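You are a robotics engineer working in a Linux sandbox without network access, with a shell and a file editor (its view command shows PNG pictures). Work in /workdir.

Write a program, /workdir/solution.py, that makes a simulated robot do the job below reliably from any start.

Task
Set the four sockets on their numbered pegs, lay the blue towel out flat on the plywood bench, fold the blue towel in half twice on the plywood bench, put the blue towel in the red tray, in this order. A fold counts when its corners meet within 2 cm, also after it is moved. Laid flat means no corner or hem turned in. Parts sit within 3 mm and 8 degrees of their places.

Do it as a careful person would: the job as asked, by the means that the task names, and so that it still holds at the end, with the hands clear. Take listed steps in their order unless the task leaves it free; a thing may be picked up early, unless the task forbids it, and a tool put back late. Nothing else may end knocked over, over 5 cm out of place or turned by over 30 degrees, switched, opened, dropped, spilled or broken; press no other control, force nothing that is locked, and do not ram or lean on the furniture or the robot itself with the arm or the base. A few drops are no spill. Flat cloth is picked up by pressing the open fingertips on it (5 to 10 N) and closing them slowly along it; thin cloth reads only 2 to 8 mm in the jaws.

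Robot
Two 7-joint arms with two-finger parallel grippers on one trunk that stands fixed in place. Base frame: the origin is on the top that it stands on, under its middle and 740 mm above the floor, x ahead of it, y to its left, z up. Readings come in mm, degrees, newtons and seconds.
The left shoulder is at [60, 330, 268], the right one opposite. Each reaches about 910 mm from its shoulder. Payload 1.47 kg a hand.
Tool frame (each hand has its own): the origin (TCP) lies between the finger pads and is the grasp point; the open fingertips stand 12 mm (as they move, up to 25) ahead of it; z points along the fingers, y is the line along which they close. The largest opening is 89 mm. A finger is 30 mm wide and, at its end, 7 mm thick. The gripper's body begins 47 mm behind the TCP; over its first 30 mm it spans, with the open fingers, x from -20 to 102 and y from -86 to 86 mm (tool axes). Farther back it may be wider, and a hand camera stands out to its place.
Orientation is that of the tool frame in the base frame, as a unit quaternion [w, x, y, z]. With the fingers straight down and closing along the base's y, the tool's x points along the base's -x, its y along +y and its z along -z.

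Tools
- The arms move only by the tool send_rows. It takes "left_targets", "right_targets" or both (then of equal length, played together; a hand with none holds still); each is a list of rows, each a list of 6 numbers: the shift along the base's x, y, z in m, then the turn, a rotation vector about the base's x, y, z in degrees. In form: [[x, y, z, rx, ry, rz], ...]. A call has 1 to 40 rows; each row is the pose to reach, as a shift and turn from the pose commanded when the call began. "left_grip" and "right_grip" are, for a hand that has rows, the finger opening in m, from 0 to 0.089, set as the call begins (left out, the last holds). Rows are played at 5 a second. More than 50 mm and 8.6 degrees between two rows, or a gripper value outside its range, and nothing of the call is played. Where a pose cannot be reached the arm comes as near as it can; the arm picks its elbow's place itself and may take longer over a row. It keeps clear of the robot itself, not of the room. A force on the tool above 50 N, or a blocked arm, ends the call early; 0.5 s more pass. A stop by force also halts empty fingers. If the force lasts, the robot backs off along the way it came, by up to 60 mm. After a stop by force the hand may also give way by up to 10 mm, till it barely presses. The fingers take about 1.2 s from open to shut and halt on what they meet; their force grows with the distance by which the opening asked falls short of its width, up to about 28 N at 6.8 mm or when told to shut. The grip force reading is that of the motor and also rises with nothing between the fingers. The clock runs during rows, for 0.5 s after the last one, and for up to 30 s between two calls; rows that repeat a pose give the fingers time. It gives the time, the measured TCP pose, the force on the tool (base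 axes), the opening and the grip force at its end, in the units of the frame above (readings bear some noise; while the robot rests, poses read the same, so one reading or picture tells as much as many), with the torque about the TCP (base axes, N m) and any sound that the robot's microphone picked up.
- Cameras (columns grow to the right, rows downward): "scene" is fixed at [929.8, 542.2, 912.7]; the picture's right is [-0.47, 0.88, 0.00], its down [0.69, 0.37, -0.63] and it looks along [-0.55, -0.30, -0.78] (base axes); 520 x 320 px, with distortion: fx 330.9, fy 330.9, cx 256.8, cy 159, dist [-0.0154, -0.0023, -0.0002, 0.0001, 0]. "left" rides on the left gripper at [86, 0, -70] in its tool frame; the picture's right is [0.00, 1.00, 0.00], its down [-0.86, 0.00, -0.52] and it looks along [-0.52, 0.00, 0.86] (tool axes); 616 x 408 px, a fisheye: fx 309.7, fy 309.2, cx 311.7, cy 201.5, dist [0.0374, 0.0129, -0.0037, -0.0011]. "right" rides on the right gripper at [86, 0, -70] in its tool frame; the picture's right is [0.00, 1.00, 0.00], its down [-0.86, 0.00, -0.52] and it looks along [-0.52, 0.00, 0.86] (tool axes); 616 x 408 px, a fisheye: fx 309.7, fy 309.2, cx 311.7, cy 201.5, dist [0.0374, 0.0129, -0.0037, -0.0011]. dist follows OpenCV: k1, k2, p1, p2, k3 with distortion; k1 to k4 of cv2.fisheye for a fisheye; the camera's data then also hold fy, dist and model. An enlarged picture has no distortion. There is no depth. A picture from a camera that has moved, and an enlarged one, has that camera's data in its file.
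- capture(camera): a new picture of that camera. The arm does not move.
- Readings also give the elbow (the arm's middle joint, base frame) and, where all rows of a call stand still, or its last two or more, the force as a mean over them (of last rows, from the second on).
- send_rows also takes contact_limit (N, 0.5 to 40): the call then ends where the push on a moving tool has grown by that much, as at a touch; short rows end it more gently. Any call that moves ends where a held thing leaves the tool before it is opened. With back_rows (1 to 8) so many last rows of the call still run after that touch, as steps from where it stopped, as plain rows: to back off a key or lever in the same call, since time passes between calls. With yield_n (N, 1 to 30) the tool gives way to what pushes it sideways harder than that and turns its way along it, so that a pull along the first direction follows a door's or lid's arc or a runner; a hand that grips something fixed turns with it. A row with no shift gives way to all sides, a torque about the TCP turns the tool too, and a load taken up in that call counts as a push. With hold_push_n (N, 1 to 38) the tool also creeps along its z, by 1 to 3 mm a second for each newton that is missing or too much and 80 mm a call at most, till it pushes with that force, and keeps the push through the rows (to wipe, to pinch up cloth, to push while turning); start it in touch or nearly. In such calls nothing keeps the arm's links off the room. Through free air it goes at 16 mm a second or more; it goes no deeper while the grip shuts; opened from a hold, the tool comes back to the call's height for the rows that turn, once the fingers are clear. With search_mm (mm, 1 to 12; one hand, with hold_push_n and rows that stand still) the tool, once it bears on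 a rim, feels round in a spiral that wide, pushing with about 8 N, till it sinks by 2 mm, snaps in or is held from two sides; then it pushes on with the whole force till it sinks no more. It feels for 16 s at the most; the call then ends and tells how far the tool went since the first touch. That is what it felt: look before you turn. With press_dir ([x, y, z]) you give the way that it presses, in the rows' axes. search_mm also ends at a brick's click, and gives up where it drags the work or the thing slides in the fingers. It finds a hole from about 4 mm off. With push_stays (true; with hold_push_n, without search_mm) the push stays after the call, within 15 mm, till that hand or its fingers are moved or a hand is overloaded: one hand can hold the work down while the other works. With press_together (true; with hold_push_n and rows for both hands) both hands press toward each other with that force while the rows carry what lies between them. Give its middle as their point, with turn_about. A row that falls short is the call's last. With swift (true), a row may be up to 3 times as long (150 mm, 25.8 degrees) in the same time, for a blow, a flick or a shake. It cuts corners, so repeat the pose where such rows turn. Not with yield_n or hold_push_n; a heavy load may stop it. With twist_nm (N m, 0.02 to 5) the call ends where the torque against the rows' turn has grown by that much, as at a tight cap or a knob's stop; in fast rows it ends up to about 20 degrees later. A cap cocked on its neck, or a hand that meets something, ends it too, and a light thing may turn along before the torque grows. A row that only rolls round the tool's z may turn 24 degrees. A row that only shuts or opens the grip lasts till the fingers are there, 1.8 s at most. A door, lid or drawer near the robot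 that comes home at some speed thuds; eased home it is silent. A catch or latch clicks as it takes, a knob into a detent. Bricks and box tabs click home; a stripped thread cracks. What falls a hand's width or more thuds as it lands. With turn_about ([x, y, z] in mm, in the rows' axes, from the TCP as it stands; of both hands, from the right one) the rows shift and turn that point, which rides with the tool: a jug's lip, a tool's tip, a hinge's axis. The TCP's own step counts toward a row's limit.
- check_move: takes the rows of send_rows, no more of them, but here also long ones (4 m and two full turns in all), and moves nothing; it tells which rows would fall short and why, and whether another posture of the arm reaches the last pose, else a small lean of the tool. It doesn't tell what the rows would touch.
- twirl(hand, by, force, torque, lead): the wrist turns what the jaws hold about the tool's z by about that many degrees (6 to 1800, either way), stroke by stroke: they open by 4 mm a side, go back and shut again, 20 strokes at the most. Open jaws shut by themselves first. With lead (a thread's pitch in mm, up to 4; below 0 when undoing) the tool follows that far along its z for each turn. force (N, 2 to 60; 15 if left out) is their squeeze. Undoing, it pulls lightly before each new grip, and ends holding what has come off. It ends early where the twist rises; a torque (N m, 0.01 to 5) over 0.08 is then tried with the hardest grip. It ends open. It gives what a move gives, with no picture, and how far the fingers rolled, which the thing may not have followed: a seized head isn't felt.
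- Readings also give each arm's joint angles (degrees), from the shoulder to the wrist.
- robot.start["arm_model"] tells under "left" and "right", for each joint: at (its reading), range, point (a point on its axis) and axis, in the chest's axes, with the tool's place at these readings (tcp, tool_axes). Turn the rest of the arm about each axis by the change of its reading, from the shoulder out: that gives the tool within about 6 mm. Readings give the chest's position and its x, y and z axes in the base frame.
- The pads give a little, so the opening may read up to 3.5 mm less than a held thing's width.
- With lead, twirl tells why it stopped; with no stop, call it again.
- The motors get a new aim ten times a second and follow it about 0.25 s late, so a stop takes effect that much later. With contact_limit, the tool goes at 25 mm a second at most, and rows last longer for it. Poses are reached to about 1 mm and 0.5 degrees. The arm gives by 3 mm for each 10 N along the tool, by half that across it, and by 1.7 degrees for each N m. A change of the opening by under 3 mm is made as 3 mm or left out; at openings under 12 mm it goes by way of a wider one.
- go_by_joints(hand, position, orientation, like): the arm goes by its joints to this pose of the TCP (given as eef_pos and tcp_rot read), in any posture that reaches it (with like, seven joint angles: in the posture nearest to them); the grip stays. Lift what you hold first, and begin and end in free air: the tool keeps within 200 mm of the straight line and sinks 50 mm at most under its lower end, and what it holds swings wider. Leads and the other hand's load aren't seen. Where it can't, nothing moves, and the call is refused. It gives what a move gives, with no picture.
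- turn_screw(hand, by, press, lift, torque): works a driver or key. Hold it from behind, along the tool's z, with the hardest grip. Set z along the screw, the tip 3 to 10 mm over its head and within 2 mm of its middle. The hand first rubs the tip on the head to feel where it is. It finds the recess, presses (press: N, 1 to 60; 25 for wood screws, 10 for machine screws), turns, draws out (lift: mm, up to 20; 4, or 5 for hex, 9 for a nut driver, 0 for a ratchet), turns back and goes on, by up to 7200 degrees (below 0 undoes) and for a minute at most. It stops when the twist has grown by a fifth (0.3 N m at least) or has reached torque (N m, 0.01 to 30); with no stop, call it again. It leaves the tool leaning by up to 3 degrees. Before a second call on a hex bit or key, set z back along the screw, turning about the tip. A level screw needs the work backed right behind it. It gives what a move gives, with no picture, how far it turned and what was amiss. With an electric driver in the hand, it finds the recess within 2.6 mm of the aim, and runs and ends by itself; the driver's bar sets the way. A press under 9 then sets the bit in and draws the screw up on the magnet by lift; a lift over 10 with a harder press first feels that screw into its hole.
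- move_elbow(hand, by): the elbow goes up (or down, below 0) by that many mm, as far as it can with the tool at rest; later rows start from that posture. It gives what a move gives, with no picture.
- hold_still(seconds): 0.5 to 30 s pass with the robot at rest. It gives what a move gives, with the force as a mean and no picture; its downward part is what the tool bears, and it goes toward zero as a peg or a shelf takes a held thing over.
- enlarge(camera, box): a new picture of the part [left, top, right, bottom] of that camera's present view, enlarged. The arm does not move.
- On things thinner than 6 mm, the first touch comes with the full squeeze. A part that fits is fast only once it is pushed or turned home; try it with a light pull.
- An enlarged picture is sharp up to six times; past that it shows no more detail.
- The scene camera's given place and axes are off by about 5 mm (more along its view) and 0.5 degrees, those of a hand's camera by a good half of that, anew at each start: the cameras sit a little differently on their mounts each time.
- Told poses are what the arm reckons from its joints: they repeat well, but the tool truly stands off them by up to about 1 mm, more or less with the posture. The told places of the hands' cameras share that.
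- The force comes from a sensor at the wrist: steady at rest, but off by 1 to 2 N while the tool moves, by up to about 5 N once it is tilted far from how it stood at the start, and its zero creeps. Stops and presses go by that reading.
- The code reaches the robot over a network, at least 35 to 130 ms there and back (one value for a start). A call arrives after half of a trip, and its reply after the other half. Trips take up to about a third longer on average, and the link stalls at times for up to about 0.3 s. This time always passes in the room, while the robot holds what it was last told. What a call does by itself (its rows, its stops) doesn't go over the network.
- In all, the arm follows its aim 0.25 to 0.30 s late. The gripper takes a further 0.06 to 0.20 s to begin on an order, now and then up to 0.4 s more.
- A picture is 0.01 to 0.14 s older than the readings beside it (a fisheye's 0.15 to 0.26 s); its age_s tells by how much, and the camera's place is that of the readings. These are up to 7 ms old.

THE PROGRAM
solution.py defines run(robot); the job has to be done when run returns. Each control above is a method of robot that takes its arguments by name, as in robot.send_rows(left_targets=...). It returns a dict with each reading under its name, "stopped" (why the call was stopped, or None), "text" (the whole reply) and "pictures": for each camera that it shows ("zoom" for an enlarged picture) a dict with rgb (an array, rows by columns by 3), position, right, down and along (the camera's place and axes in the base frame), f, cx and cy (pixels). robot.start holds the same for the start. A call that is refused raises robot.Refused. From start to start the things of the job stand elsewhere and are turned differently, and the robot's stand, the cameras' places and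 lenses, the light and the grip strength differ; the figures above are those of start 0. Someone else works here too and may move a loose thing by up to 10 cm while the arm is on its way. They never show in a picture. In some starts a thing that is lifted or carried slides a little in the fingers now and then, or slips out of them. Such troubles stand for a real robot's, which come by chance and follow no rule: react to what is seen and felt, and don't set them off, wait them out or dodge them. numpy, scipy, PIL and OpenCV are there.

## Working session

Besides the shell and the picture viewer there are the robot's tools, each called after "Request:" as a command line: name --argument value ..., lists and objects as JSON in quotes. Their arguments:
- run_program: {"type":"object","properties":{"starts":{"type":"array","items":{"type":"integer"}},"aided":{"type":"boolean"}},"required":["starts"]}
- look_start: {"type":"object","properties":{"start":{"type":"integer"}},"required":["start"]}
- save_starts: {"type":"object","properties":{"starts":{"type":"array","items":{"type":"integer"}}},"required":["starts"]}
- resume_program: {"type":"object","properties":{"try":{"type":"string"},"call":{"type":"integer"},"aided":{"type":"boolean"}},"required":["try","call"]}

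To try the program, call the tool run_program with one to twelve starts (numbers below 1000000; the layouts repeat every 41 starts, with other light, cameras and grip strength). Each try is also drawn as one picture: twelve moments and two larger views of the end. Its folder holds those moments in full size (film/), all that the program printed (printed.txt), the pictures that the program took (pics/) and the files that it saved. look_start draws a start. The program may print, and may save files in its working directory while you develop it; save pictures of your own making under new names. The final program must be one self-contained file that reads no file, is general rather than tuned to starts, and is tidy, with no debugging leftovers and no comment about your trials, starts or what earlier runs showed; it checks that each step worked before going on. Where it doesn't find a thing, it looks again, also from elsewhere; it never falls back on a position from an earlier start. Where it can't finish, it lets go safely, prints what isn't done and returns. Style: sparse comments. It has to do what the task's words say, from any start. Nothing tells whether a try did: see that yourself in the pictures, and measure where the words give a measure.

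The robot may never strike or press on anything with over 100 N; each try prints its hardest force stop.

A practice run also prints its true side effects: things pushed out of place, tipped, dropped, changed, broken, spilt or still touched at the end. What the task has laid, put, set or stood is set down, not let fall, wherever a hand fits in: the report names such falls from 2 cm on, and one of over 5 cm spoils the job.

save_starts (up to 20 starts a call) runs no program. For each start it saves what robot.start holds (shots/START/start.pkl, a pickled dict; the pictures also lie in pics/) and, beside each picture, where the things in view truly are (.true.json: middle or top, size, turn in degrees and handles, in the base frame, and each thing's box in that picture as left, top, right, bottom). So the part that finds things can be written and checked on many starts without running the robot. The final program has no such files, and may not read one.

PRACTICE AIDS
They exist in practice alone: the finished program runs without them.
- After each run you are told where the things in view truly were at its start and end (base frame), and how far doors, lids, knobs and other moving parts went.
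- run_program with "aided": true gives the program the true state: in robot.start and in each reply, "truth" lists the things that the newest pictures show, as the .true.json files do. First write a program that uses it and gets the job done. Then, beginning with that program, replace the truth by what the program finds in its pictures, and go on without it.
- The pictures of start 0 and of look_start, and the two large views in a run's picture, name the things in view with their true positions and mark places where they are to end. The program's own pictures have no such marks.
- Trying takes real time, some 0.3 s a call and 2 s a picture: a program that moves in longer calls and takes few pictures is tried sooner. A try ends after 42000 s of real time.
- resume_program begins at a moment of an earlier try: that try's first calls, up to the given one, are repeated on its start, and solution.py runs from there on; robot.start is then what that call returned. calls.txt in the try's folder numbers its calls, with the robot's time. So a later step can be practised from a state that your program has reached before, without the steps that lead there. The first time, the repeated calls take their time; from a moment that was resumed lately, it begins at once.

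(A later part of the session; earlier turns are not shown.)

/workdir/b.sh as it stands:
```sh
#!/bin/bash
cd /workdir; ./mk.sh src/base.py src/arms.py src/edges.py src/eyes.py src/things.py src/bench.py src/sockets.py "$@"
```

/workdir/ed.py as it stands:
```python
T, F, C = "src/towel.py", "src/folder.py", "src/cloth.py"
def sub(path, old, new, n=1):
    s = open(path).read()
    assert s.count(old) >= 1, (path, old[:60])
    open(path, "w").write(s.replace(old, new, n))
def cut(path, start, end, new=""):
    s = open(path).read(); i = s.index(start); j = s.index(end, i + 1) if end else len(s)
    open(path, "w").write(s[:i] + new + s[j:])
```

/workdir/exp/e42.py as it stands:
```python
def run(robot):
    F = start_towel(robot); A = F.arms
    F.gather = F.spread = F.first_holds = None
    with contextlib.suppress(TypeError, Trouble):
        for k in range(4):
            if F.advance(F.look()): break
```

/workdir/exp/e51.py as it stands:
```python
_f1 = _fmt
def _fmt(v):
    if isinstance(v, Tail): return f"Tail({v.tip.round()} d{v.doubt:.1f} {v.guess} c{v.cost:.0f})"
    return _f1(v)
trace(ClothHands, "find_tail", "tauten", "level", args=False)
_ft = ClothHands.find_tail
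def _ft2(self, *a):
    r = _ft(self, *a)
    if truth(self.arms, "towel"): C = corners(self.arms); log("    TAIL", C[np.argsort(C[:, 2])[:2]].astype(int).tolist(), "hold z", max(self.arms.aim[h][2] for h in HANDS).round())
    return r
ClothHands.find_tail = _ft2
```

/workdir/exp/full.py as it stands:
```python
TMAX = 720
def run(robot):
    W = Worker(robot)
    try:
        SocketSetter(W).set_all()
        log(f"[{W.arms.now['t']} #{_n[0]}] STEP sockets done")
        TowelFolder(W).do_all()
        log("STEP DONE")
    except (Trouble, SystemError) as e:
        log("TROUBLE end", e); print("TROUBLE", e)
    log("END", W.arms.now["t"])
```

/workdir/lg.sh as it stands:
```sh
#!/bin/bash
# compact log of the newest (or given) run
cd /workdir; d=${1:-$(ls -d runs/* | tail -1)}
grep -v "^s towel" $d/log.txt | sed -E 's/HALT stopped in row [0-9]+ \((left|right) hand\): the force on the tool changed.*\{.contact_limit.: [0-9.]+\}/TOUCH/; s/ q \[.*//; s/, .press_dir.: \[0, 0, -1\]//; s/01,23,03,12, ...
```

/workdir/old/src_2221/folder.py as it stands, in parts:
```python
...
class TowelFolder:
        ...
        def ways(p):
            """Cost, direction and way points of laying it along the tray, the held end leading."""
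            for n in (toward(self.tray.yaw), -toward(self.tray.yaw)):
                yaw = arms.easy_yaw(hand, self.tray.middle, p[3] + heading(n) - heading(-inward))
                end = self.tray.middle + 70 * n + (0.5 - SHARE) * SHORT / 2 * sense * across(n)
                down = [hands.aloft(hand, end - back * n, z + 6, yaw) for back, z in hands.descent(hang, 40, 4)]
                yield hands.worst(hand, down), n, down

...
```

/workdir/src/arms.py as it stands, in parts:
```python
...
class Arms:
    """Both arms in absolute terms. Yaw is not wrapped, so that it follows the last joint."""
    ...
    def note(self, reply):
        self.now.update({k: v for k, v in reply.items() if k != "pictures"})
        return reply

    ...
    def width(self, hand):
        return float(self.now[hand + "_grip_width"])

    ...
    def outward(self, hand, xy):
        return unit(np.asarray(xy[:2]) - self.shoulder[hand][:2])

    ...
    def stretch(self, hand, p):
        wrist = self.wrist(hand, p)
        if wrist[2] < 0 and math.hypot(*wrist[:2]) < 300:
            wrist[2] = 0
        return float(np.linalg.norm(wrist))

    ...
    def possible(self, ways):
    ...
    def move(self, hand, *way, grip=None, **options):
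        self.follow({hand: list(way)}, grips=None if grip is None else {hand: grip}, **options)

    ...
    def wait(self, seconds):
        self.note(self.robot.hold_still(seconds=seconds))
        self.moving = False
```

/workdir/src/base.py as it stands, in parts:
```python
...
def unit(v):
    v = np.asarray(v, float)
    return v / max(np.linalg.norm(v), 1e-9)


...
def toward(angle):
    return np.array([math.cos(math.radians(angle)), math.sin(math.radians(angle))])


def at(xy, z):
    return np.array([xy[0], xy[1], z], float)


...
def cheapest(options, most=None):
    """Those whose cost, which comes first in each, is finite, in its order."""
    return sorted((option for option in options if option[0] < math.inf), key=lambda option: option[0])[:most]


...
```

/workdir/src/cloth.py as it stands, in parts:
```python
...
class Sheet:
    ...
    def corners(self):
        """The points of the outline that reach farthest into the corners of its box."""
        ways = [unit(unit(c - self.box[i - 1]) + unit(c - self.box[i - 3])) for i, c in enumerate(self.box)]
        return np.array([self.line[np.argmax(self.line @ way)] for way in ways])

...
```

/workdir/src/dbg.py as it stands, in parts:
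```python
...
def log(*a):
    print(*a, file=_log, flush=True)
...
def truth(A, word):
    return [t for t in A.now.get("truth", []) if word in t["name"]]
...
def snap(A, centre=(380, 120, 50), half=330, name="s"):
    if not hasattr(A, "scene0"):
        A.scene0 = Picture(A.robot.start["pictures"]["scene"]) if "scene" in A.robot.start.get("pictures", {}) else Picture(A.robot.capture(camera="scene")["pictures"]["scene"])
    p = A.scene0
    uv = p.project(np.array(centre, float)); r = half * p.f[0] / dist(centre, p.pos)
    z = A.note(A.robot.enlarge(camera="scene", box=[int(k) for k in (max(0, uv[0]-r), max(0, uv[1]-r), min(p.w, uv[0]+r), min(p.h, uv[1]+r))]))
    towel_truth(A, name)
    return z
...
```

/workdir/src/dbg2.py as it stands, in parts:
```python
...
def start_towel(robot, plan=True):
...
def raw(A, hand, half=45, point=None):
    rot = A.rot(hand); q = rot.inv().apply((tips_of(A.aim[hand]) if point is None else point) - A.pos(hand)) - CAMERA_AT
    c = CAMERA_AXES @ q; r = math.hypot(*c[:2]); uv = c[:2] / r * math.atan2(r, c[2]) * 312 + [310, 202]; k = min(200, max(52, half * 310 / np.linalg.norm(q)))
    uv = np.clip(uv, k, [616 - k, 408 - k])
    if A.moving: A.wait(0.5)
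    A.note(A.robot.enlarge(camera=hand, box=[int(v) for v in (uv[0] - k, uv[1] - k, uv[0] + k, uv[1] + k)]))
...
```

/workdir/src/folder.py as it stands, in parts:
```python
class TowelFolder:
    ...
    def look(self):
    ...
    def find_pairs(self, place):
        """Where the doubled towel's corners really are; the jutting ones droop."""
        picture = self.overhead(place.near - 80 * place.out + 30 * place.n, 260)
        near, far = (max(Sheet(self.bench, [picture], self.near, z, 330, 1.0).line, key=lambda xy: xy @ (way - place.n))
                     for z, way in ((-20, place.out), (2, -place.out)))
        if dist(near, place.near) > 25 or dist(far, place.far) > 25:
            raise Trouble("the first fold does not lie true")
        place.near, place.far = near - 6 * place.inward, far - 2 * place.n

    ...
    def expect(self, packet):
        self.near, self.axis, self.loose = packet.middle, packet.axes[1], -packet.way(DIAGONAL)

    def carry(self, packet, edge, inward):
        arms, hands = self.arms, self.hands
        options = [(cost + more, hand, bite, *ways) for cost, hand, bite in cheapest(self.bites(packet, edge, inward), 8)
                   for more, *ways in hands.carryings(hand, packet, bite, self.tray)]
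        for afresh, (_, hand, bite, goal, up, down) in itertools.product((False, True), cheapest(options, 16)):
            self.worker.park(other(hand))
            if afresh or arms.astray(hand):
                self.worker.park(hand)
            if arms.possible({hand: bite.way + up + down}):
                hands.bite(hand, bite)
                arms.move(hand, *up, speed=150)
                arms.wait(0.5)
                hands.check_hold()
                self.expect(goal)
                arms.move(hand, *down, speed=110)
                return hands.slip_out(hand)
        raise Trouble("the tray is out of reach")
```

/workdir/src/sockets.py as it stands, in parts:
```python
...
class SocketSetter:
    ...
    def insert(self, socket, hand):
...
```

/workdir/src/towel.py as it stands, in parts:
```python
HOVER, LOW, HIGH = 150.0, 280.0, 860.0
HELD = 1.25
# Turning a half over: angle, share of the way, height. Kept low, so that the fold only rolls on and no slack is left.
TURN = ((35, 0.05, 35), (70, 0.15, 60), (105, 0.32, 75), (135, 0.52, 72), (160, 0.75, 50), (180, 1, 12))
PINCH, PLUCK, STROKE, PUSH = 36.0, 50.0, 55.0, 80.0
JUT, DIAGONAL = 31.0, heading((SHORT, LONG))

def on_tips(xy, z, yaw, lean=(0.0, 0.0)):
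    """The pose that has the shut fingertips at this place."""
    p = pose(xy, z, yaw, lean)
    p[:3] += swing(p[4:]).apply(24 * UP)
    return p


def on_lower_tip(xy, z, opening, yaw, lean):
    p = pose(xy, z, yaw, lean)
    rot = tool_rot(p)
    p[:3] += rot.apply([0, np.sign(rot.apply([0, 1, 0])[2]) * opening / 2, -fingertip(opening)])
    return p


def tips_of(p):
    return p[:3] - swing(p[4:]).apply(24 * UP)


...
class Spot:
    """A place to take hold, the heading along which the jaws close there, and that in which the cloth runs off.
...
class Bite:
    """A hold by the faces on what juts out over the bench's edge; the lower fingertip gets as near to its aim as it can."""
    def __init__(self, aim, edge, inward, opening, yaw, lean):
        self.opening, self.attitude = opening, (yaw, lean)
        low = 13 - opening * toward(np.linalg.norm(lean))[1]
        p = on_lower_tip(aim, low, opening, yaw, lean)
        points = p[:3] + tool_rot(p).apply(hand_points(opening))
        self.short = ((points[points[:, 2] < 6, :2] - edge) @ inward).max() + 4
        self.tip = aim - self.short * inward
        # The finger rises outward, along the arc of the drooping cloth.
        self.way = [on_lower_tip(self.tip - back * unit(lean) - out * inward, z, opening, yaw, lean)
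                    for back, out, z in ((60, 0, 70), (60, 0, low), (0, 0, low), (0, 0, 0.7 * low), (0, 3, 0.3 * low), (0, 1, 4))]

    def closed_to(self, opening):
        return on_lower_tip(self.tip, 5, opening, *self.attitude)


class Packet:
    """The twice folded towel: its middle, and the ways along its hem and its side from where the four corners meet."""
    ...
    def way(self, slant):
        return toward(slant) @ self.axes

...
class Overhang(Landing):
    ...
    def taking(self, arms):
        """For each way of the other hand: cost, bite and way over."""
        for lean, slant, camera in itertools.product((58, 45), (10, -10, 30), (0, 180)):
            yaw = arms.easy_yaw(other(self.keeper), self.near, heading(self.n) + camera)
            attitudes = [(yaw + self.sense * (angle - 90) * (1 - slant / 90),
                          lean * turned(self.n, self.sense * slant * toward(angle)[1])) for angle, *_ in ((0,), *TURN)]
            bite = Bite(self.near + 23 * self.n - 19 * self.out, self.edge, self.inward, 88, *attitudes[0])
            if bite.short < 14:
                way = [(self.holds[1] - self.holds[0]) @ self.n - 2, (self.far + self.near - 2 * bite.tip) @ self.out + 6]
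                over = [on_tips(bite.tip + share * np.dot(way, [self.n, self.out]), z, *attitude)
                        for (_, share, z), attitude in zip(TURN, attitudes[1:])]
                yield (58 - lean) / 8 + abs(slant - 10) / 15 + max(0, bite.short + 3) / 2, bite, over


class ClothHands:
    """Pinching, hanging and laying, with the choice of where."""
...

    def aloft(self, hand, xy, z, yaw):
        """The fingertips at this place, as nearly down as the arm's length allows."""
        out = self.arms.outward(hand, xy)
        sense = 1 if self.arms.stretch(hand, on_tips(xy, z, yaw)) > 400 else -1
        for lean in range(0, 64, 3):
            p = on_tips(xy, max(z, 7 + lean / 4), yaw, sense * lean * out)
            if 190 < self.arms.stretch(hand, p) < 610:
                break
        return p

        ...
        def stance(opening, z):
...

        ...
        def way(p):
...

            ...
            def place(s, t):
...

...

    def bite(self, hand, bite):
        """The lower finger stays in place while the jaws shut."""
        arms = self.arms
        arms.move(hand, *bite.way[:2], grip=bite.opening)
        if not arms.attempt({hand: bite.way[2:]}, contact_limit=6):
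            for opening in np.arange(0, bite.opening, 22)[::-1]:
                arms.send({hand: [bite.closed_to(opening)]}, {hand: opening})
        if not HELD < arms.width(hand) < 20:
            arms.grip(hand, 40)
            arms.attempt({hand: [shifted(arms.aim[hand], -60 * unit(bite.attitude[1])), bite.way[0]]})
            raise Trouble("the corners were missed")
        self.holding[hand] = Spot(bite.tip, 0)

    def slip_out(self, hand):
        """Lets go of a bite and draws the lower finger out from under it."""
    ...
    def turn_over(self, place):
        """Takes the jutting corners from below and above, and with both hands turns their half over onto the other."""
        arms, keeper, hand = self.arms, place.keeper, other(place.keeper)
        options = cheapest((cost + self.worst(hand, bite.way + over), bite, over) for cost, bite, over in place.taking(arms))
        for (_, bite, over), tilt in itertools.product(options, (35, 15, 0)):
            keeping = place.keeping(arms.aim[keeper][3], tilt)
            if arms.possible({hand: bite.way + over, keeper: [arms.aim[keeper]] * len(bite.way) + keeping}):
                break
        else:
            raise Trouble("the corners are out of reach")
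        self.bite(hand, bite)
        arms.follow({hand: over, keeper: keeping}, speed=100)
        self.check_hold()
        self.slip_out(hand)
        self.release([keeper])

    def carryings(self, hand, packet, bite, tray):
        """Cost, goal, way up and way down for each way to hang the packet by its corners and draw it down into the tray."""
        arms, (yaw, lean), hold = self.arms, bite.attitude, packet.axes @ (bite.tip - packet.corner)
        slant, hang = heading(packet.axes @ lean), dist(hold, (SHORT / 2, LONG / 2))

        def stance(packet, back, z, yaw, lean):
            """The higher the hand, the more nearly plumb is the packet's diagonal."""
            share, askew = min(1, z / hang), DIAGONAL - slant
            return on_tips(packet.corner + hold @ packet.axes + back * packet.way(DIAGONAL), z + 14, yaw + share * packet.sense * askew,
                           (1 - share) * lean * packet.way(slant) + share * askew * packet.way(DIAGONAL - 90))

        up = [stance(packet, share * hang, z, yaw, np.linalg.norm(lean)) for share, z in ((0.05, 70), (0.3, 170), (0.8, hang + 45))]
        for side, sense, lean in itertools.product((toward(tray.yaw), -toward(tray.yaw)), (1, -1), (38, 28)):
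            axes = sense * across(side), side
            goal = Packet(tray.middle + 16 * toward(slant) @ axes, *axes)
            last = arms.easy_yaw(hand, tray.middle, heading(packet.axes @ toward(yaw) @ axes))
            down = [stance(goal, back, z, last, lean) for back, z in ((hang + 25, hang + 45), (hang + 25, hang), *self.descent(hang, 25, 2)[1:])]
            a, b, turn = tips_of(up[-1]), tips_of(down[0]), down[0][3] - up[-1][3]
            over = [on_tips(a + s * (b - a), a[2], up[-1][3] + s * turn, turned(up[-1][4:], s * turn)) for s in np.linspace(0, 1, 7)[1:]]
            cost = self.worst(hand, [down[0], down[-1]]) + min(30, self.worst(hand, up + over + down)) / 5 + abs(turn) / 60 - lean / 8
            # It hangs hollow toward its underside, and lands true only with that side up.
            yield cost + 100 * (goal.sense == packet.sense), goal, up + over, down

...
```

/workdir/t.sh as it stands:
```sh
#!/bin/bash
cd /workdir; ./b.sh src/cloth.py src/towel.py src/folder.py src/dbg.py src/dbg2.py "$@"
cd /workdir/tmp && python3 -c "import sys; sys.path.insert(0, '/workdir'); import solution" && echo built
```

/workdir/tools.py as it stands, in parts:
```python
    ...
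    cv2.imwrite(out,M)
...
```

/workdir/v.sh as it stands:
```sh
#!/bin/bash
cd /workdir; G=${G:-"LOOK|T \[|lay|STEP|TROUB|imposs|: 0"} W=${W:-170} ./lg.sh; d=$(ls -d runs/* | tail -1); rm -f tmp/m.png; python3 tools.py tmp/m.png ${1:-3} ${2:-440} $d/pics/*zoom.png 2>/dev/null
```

```bash
cd /workdir; G="REL|HALT|LOOK|STEP|TROUB|imposs|bite|pairs|: 0" ./v.sh 5 360
```

```text
[354.1 #3] LOOK Sheet(area 97.4 box 457x290 hid 0 ([ 226. -162.] a89 f3) ([577. 113.] a94 f4) ([415. 337.] a91 f5) ([62. 73.] a95 f4)) misfit [13, 92, 139] faults [0.8 0.
[354.1 #3] STEP fold
 {'left': 0, 'right': 0} l t 385.0 [247.9 188.3 27. ] [125. 0. -0.] F [-0.6 -1.1 0.1] w 2.2 28.0
 {'left': 0, 'right': 0} r t 385.0 [390.8 -13.7 26.3] [125. -0. 0.] F [-0.1 0.2 3.7] w 2.2 28.2
 pairs planned [555.8 -75.6] [ 291.1 -199. ]
 find_pairs T [[546, -64, -33], [539, -62, -38], [285, -201, 1], [296, -196, 3]] 0.5 20.0 [9, 12, 285, 292, 297, 281]
 pairs found [547. -66.8] [ 287.2 -200.5]
 REL once near [[0.0, 3.0], [-5.0, 8.0]] far [[-2.0, 1.0], [10.0, 0.0]]
 bite T [[549, -71, 23], [537, -60, 11], [286, -201, 1], [298, -196, 3]] 0.5 23.0 [20, 13, 281, 288, 294, 275]
 REL (out,n) nearUp nearLow farLow farUp [[-7, 5], [6, 11], [-5, -8], [7, -9]] MAX 23
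[452.3 #7] LOOK Sheet(area 25.0 box 229x149 hid 0 ([ 414. -136.] a87 f3) ([307. 63.] a92 f4) ([182. -2.] a89 f2) ([ 286. -196.] a88 f6)) misfit [140, 58, 6] faults [17.1 
 REL (out,n) nearUp nearLow farLow farUp [[-7, 5], [6, 11], [-5, -8], [7, -9]] MAX 23
[452.3 #7] STEP stow
 bite T [[545, -35, 29], [550, -24, 23], [548, -20, 16], [565, -36, 24]] 0.25 29.0 [13, 25, 21, 8, 20, 19]
 REL (out,n) nearUp nearLow farLow farUp [[-9, 0], [2, 5], [3, 9], [4, -14]] MAX 25
 REL (out,n) nearUp nearLow farLow farUp [[7, -10], [-1, 0], [5, 8], [-11, 3]] MAX 25
[537.0 #11] LOOK Sheet(area 25.5 box 230x154 hid 0 ([746. 335.] a95 f5) ([636. 533.] a93 f3) ([515. 450.] a98 f10) ([623. 269.] a91 f3)) misfit [143, 61, 10] faults [17.9
 REL (out,n) nearUp nearLow farLow farUp [[7, -10], [-1, 0], [5, 8], [-11, 3]] MAX 25
```

View /workdir/tmp/m.png

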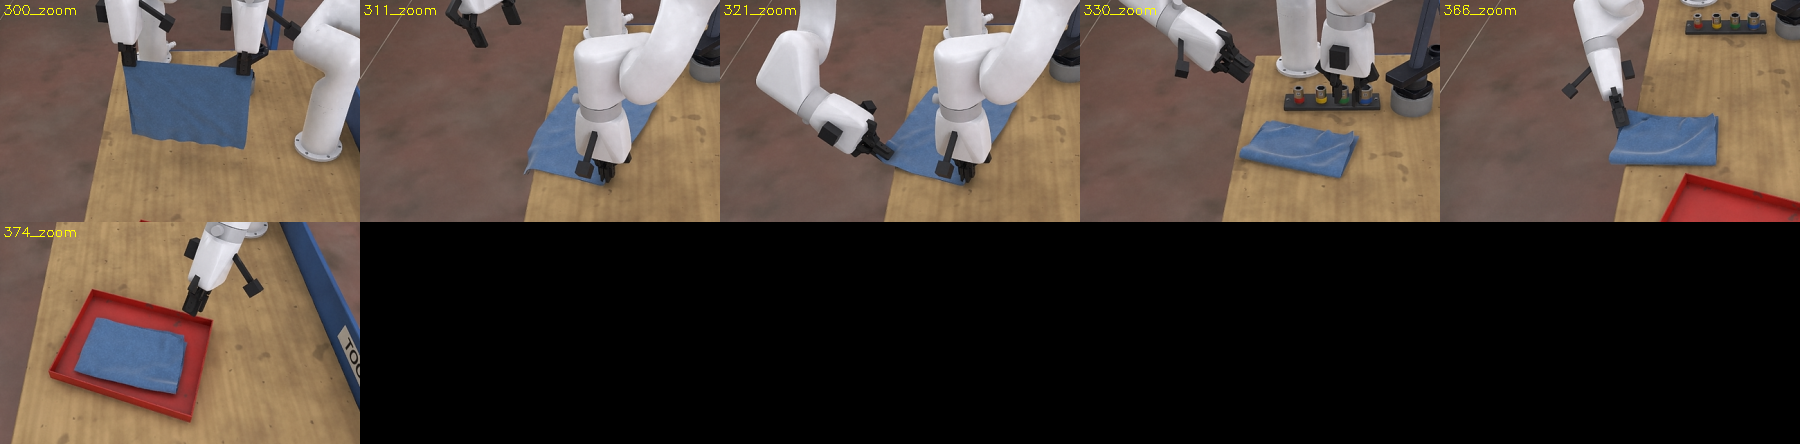

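```bash
cd /workdir && cat > tmp/ed1.py <<'EOF'
import sys; sys.path.insert(0,'/workdir')
from ed import *
cut(T, "        self.tip = aim - self.short * inward\n", "    def closed_to(", '''        self.tip = aim - max(0, self.short + 3) * inward
        # The finger comes in close to the bench and rises outward, along the arc of the drooping cloth.
        arc = aim - self.short * inward - self.tip
        self.way = [on_lower_tip(self.tip - back * unit(lean) + share * arc, z, opening, yaw, lean) for back, share, z in (
            (60, 1, 70), (60, 1, low), (0, 1, low), (0, 1, 0.75 * low), (0, 0.3, 0.45 * low), (0, 0, 0.15 * low), (0, 0, 4))]

''')
sub(T, "self.near + 23 * self.n - 19 * self.out", "self.near + 19 * self.n - 15 * self.out")
sub(T, "if bite.short < 14:", "if bite.short < 4:")
sub(T, "max(0, bite.short + 3) / 2, bite, over", "max(0, bite.short + 10) / 2, bite, over")
sub(F, "near - 6 * place.inward, far - 2 * place.n", "near + (place.near - near) @ place.inward * place.inward, far - 2 * place.n")
sub(T, "JUT, DIAGONAL = 31.0", "JUT, DIAGONAL = 28.0")
sub(T, "def aloft(self, hand, xy, z, yaw):", "def aloft(self, hand, xy, z, yaw, tilt=(0.0, 0.0)):")
sub(T, "as nearly down as the arm's length allows.\"\"\"\n        out = self.arms.outward(hand, xy)\n        sense = 1 if self.arms.stretch(hand, on_tips(xy, z, yaw))", "leaning no more than the arm's length demands.\"\"\"\n        out = self.arms.outward(hand, xy)\n        sense = 1 if self.arms.stretch(hand, on_tips(xy, z, yaw))")
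sub(T, "yaw, sense * lean * out)", "yaw, sense * lean * out + tilt)")
sub(T, """            return on_tips(packet.corner + hold @ packet.axes + back * packet.way(DIAGONAL), z + 14, yaw + share * packet.sense * askew,
                           (1 - share) * lean * packet.way(slant) + share * askew * packet.way(DIAGONAL - 90))""",
"""            xy = packet.corner + hold @ packet.axes + back * packet.way(DIAGONAL)
            return self.aloft(hand, xy, z + 14, yaw + share * packet.sense * askew,
                              (1 - share) * lean * packet.way(slant) + share * askew * packet.way(DIAGONAL - 90))""")
EOF
python3 tmp/ed1.py; cat > exp/e74.py <<'EOF'
_bi = ClothHands.bite
def _bi2(self, hand, bite):
    A = self.arms; at0 = A.attempt
    def att(ways, **o):
        if "contact_limit" not in o: return at0(ways, **o)
        for a, b in ((0, 1), (1, 5)):
            r = at0({hand: ways[hand][a:b]}, **o); raw(A, hand, 60); log("   bite tip", bite.tip.round(), "short", round(bite.short), corners(A).round().astype(int).tolist())
            if r: return r
    A.attempt = att
    try: _bi(self, hand, bite)
    finally: del A.attempt
    log("   bite width", A.width(hand))
ClothHands.bite = _bi2
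EOF
./t.sh exp/e30.py exp/e74.py exp/e63.py exp/e42.py; cd tmp; python3 off2.py 0 1 9 20 23 39 | cut -c1-170
```

```text
built
0 A 15 0.7s c 8.4 edge [569.   3.] turn 20 way 246 l n22 bite 7.1 tot 7.6 short -1 lean 50 slant 20 yaw -25->-54 str 630 602
1 A 16 0.7s c 9.0 edge [586.  20.] turn 20 way 270 l n21 bite 7.6 tot 7.0 short -1 lean 50 slant 20 yaw -25->97 str 629 631
9 A 19 0.7s c 10.6 edge [586.  20.] turn 20 way 270 l n20 bite 9.2 tot 10.5 short -1 lean 50 slant 20 yaw -25->100 str 629 654
20 A 21 1.2s c 10.5 edge [586.  20.] turn 20 way 270 l n17 bite 9.1 tot 8.8 short -1 lean 50 slant 20 yaw -25->-37 str 629 608
23 A 20 0.8s c 9.0 edge [586.  20.] turn 20 way 270 l n18 bite 7.6 tot 7.5 short -1 lean 50 slant 20 yaw -25->-43 str 629 601
39 A 19 0.8s c 10.9 edge [586.  20.] turn 20 way 270 l n18 bite 9.5 tot 9.3 short -1 lean 50 slant 20 yaw -25->-42 str 629 609
```

Request:
resume_program --try "107_start3" --call 225 --aided true

```text
start 3: the program ran to its end; ended at 542 s after 120 calls; force stops 0; side effects: none; picture: runs/117_start3/film.png
truly, at the start (base frame, mm): thirteen millimetre socket middle [334.0, -87.0, 19.0], turned -30.0 degrees; seventeen millimetre socket middle [231.0, 64.0, 19.0], turned 93.0 degrees; nineteen millimetre socket middle [351.0, 40.0, 19.0], turned 35.0 degrees; twenty-four millimetre socket middle [140.0, -26.0, 19.0], turned 165.0 degrees; blue towel middle [390.0, 137.0, 18.0], its own corners [[348.0, 77.0, 3.0], [497.0, 156.0, 1.0], [451.0, 201.0, 21.0], [238.0, 85.0, 1.0]], 24% lying open; plywood bench top [318.0, 247.0, 0.0], turned 45.0 degrees; red tray top [616.0, 393.0, 4.0], turned 26.0 degrees; red tray middle [616.0, 393.0, 15.0], turned 26.0 degrees
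truly, at the end (base frame, mm): thirteen millimetre socket middle [189.0, -191.0, 31.0], turned -46.0 degrees; seventeen millimetre socket middle [151.0, -154.0, 31.0], turned 135.0 degrees; nineteen millimetre socket middle [114.0, -117.0, 31.0], turned 45.0 degrees; twenty-four millimetre socket middle [77.0, -81.0, 31.0], turned 136.0 degrees; blue towel middle [603.0, 406.0, 10.0], its own corners [[494.0, 457.0, 7.0], [491.0, 468.0, 7.0], [505.0, 467.0, 13.0], [501.0, 472.0, 8.0]], 24% lying open; plywood bench top [318.0, 247.0, 0.0], turned 45.0 degrees; red tray top [616.0, 393.0, 4.0], turned 26.0 degrees; red tray middle [616.0, 393.0, 15.0], turned 26.0 degrees
```

```bash
cd /workdir; G="REL|HALT|STEP|TROUB|imposs|bite|pairs" ./v.sh 5 360
```

```text
[355.1 #3] STEP fold
 pairs planned [555.8 -75.6] [ 291.1 -199. ]
 find_pairs T [[546, -65, -32], [538, -64, -37], [282, -200, 1], [294, -196, 3]] 0.5 20.0 [9, 13, 286, 292, 298, 280]
 pairs found [553.9 -77.5] [ 285.2 -199.6]
 REL once near [[-2.0, 15.0], [-9.0, 19.0]] far [[-3.0, 1.0], [10.0, -0.0]]
 bite tip [532. -67.] short -14 [[546, -65, -32], [538, -64, -37], [282, -200, 1], [294, -196, 3]]
 bite tip [532. -67.] short -14 [[554, -72, 19], [545, -71, 13], [282, -200, 1], [294, -196, 3]]
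 bite width 2.2
 bite T [[554, -73, 18], [546, -74, 13], [282, -200, 1], [294, -196, 3]] 0.5 20.0 [9, 13, 288, 293, 301, 280]
 REL (out,n) nearUp nearLow farLow farUp [[-4, 7], [5, -1], [-7, -3], [6, -4]] MAX 15
[454.2 #7] STEP stow
 bite tip [577. -20.] short -1 [[551, -41, -2], [562, -38, -6], [545, -39, -24], [556, -33, -21]]
 bite tip [577. -20.] short -1 [[552, -33, 29], [565, -34, 27], [559, -39, 26], [567, -35, 23]]
 bite width 4.4
 bite T [[552, -35, 26], [566, -37, 24], [561, -38, 23], [568, -36, 21]] 0.25 27.0 [14, 8, 17, 5, 10, 4]
 REL (out,n) nearUp nearLow farLow farUp [[-6, 8], [3, -3], [-2, 0], [5, -4]] MAX 17
 REL (out,n) nearUp nearLow farLow farUp [[9, -4], [-2, -7], [-1, 7], [-6, 4]] MAX 17
```

View /workdir/tmp/m.png

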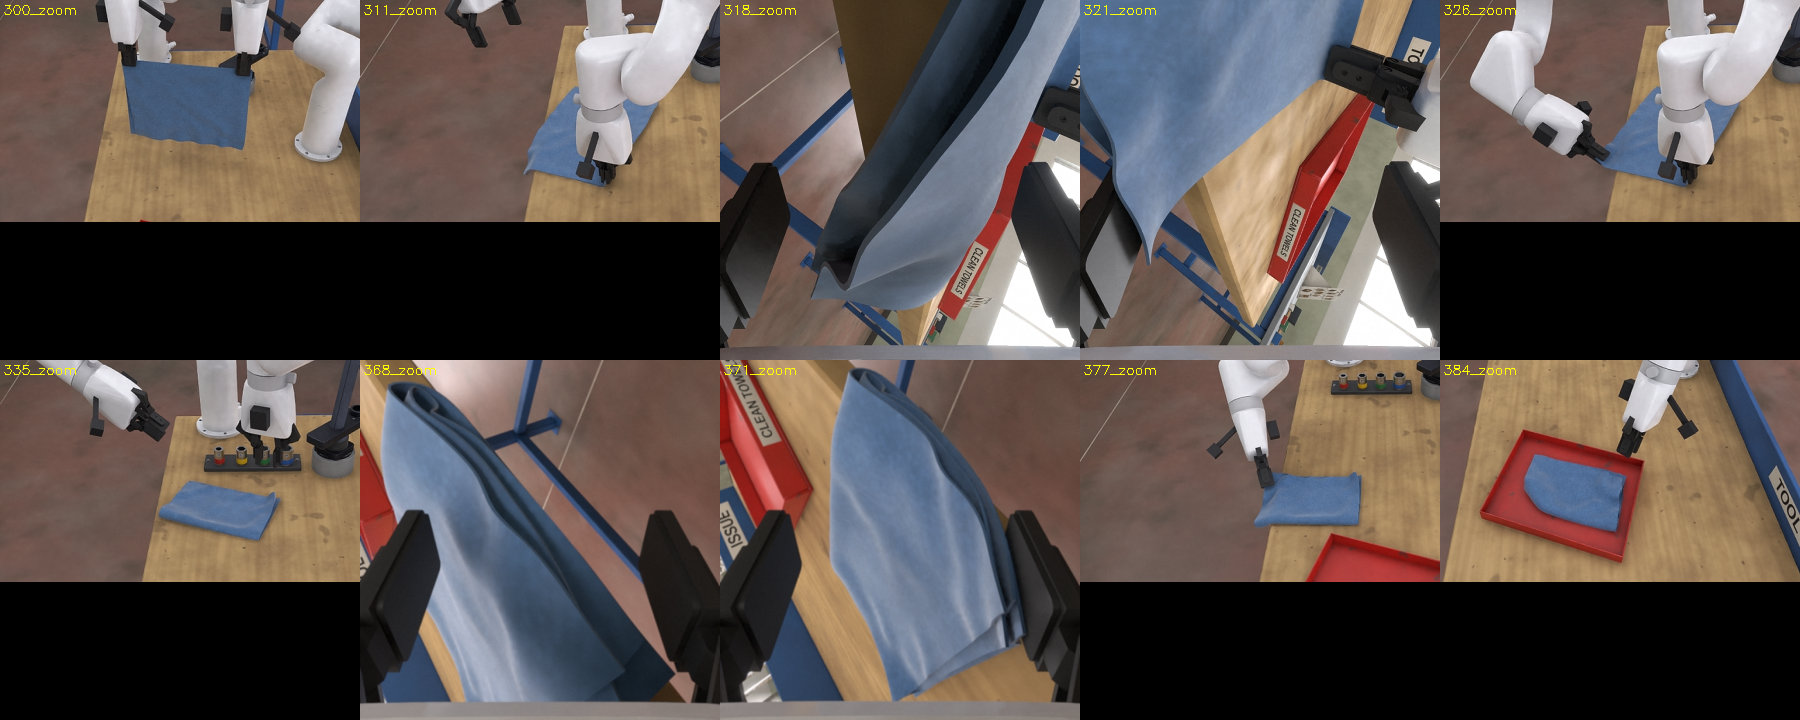

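```bash
cd /workdir && cat > tmp/ed1.py <<'EOF'
import sys; sys.path.insert(0,'/workdir')
from ed import *
sub(T, "            down = [stance(goal, back, z, last, lean) for back, z in ((hang + 25, hang + 45), (hang + 25, hang), *self.descent(hang, 25, 2)[1:])]\n",
"            down = [stance(goal, back, z, last, lean) for back, z in descent]\n")
sub(T, "        for side, sense, lean in itertools.product((toward(tray.yaw)", """        # The rim brushes the lowest corner back, which would else turn under.
        descent = [(hang + 85, hang + 45), (hang + 85, hang - 5), (hang + 20, hang - 15), *self.descent(hang, 25, 2)[1:]]
        for side, sense, lean in itertools.product((toward(tray.yaw)""")
EOF
python3 tmp/ed1.py; cat > exp/e75.py <<'EOF'
def rel(A, tag, half=170):
    C0 = corners(A); c = np.array(truth(A, "towel")[0]["centre"])
    snap(A, c, half); C = corners(A)
    log("   REL", tag, C.mean(0).round(), (C - C.mean(0)).round().astype(int).tolist(), spatial.distance.pdist(C).round())
def run(robot):
    w = Arms.withdraw; Arms.withdraw = lambda *a: None
    F = start_towel(robot, False); Arms.withdraw = w; A, H, h = F.arms, F.hands, "left"
    p = A.aim[h]; b = Bite.__new__(Bite); b.tip, b.attitude = tips_of(p)[:2], (p[3], p[4:]); H.holding[h] = Spot(b.tip, 0)
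    ax = np.array([toward(45), toward(135)]); pk = Packet(b.tip + [73 - 35, 112.5 - 8] @ ax, *ax)
    for c, goal, up, down in cheapest(H.carryings(h, pk, b, F.tray)):
        if A.possible({h: up + down}): break
    A.move(h, *up, speed=150); A.wait(0.5); A.note(robot.capture(camera="scene")); rel(A, "up")
    for i, j in ((0, 3), (3, 5), (5, 9)):
        A.move(h, *down[i:j], speed=110); rel(A, j)
    H.slip_out(h); F.expect(goal); s = F.look(); rel(A, "end"); raw(A, "left", 150, at(F.near, 5))
EOF
./t.sh exp/e75.py; grep -n "" runs/117_start3/calls.txt | sed -n '338,350p' | cut -c1-150; grep -B3 "bite width 4.4" runs/117_start3/log.txt | cut -c1-100
```

```text
built
338:338 532.6 s send_rows
339:339 532.7 s enlarge
340:340 534.0 s send_rows
341:341 537.5 s go_by_joints
342:342 537.6 s check_move
343:343 541.2 s send_rows
344:344 542.3 s hold_still
345:345 542.4 s capture
LOW ELBOW left [168.0, 54.0, 298.9] [-102.9  -78.3  124.3   59.4    9.1   77.6   18.2]
    {'left': np.int64(0)}  l t 513.7 [568.  -37.6  21.6] [-25.  21.  45.] F [-0.1 -1.5  1.4] w 4.4 2
LOW ELBOW left [170.2, 54.9, 290.9] [-103.5  -79.7  124.6   56.9    9.4   78.8   19. ]
   bite width 4.4
```

```bash
cd /workdir; grep -E " 51[3-6]\.[0-9] s" runs/117_start3/calls.txt; tail -c 600 solution.py; ls runs | tail -2
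```

```text
331 513.7 s send_rows
332 513.9 s enlarge
__new__(Bite); b.tip, b.attitude = tips_of(p)[:2], (p[3], p[4:]); H.holding[h] = Spot(b.tip, 0)
    ax = np.array([toward(45), toward(135)]); pk = Packet(b.tip + [73 - 35, 112.5 - 8] @ ax, *ax)
    for c, goal, up, down in cheapest(H.carryings(h, pk, b, F.tray)):
        if A.possible({h: up + down}): break
    A.move(h, *up, speed=150); A.wait(0.5); A.note(robot.capture(camera="scene")); rel(A, "up")
    for i, j in ((0, 3), (3, 5), (5, 9)):
        A.move(h, *down[i:j], speed=110); rel(A, j)
    H.slip_out(h); F.expect(goal); s = F.look(); rel(A, "end"); raw(A, "left", 150, at(F.near, 5))


116_start3
117_start3
```

Request:
resume_program --try "117_start3" --call 331 --aided true

```text
start 3: the program ran to its end; ended at 542 s after 24 calls; force stops 0; side effects: none; picture: runs/118_start3/film.png
truly, at the start (base frame, mm): thirteen millimetre socket middle [334.0, -87.0, 19.0], turned -30.0 degrees; seventeen millimetre socket middle [231.0, 64.0, 19.0], turned 93.0 degrees; nineteen millimetre socket middle [351.0, 40.0, 19.0], turned 35.0 degrees; twenty-four millimetre socket middle [140.0, -26.0, 19.0], turned 165.0 degrees; blue towel middle [390.0, 137.0, 18.0], its own corners [[348.0, 77.0, 3.0], [497.0, 156.0, 1.0], [451.0, 201.0, 21.0], [238.0, 85.0, 1.0]], 24% lying open; plywood bench top [318.0, 247.0, 0.0], turned 45.0 degrees; red tray top [616.0, 393.0, 4.0], turned 26.0 degrees; red tray middle [616.0, 393.0, 15.0], turned 26.0 degrees
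truly, at the end (base frame, mm): thirteen millimetre socket middle [189.0, -191.0, 31.0], turned -46.0 degrees; seventeen millimetre socket middle [151.0, -154.0, 31.0], turned 135.0 degrees; nineteen millimetre socket middle [114.0, -117.0, 31.0], turned 45.0 degrees; twenty-four millimetre socket middle [77.0, -81.0, 31.0], turned 136.0 degrees; blue towel middle [610.0, 385.0, 8.0], its own corners [[723.0, 328.0, 6.0], [720.0, 313.0, 6.0], [714.0, 321.0, 12.0], [713.0, 315.0, 8.0]], 26% lying open; plywood bench top [318.0, 247.0, 0.0], turned 45.0 degrees; red tray top [616.0, 393.0, 4.0], turned 26.0 degrees; red tray middle [616.0, 393.0, 15.0], turned 26.0 degrees
```

```bash
cd /workdir; G="REL|HALT|LOOK|TROUB|imposs|bite|pairs" ./v.sh 6 300
```

```text
 REL up [410. 504. 321.] [[6, 8, -3], [-2, -6, 0], [0, 4, 2], [-4, -5, 1]] [16. 8. 16. 11. 2. 10.]
 REL 3 [466. 470. 261.] [[5, 8, -3], [-2, -6, 0], [1, 4, 2], [-3, -5, 1]] [16. 8. 16. 11. 2. 10.]
 REL 5 [596. 390. 192.] [[3, 8, -2], [-2, -6, -1], [0, 3, 3], [-2, -6, 0]] [15. 8. 15. 10. 1. 10.]
 REL 9 [685. 325. 44.] [[0, 9, 3], [1, -4, -4], [-1, 2, 4], [0, -6, -2]] [15. 7. 16. 10. 3. 10.]
[541.7 #1] LOOK Sheet(area 25.3 box 232x149 hid 0 ([716. 315.] a95 f10) ([615. 518.] a91 f9) ([496. 457.] a91 f3) ([597. 252.] a86 f4)) misfit [138, 57, 7] faults [16.5 1
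 REL end [718. 319. 8.] [[6, 9, -2], [2, -6, -2], [-4, 2, 4], [-4, -4, 0]] [15. 13. 17. 12. 8. 7.]
```

View /workdir/tmp/m.png

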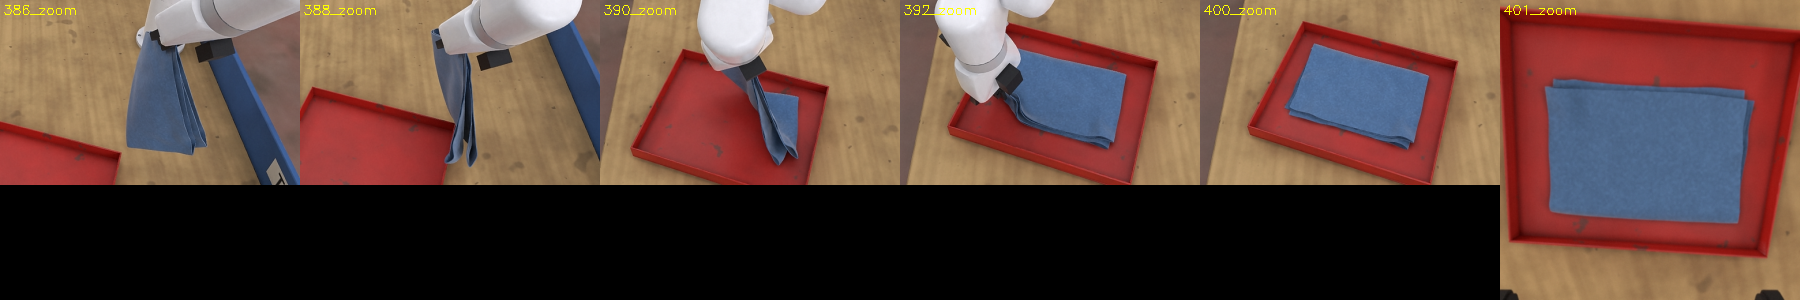

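```bash
cd /workdir && cat > tmp/ed1.py <<'EOF'
import sys; sys.path.insert(0,'/workdir')
from ed import *
sub(T, "def bite(self, hand, bite):", "def bite(self, hand, bite, layers):")
sub(T, "if not HELD < arms.width(hand) < 20:", "if not LAYER * (layers - 0.6) < arms.width(hand) < 20:")
sub(T, "HELD = 1.25\n", "HELD, LAYER = 1.25, 1.1\n")
sub(T, "self.bite(hand, bite)", "self.bite(hand, bite, 2)")
sub(F, "hands.bite(hand, bite)", "hands.bite(hand, bite, 4)")
sub("exp/full.py", "TMAX = 720", "TMAX = 800")
EOF
python3 tmp/ed1.py; ./t.sh exp/e30.py exp/e51.py exp/e63.py exp/full.py; cat sum.py
```

```text
built
import sys,re,glob
# sum.py run-prefix : one line per run of the steps and looks
for d in sorted(sum((glob.glob(f'runs/{a}*') for a in sys.argv[1:]),[])):
    out=[]; L=open(d+'/log.txt').read().split('\n')
    for i,l in enumerate(L):
        m=re.search(r'#(\d+)\] LOOK Sheet\(area ([\d.]+).*misfit \[(\d+), (\d+), (\d+)\]',l)
        if m:
            g=re.search(r'\]\] ([\d.]+) ([\d.]+) 01.*\[(.*)\]',L[i+1]); mis=min(map(int,m.groups()[2:]))
            gs=[int(x) for x in g.group(3).split(',')] if g else []
            out.append(f"#{m.group(1)}:{float(m.group(2)):.0f}%"+(f"/f{max(map(float,l.split('faults')[1].strip(' []').split()))}" if float(m.group(2))>85 and 'faults' in l else f"/m{mis}" if mis<30 else "")+(f"/g{[x for x in gs if x<70]}".replace(' ','') if mis<22 and any(x<70 for x in gs) else ""))
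        elif 'STEP' in l:
            s=l.split('STEP ')[1]
            if not out or out[-1]!=s: out.append(s if 'sockets' not in s else 'S@'+l[1:].split('.')[0])
        elif 'TROUBLE' in l:
            s='!'+l.split('TROUBLE')[1].split(':',1)[-1].strip().replace('the towel','T')[:48]+'!'
            if not out or out[-1]!=s: out.append(s)
        elif l.startswith('END'): out.append(l)
    print(d[5:], ' '.join(out).replace('catch take_peak','M').replace('gather ','G'))
```

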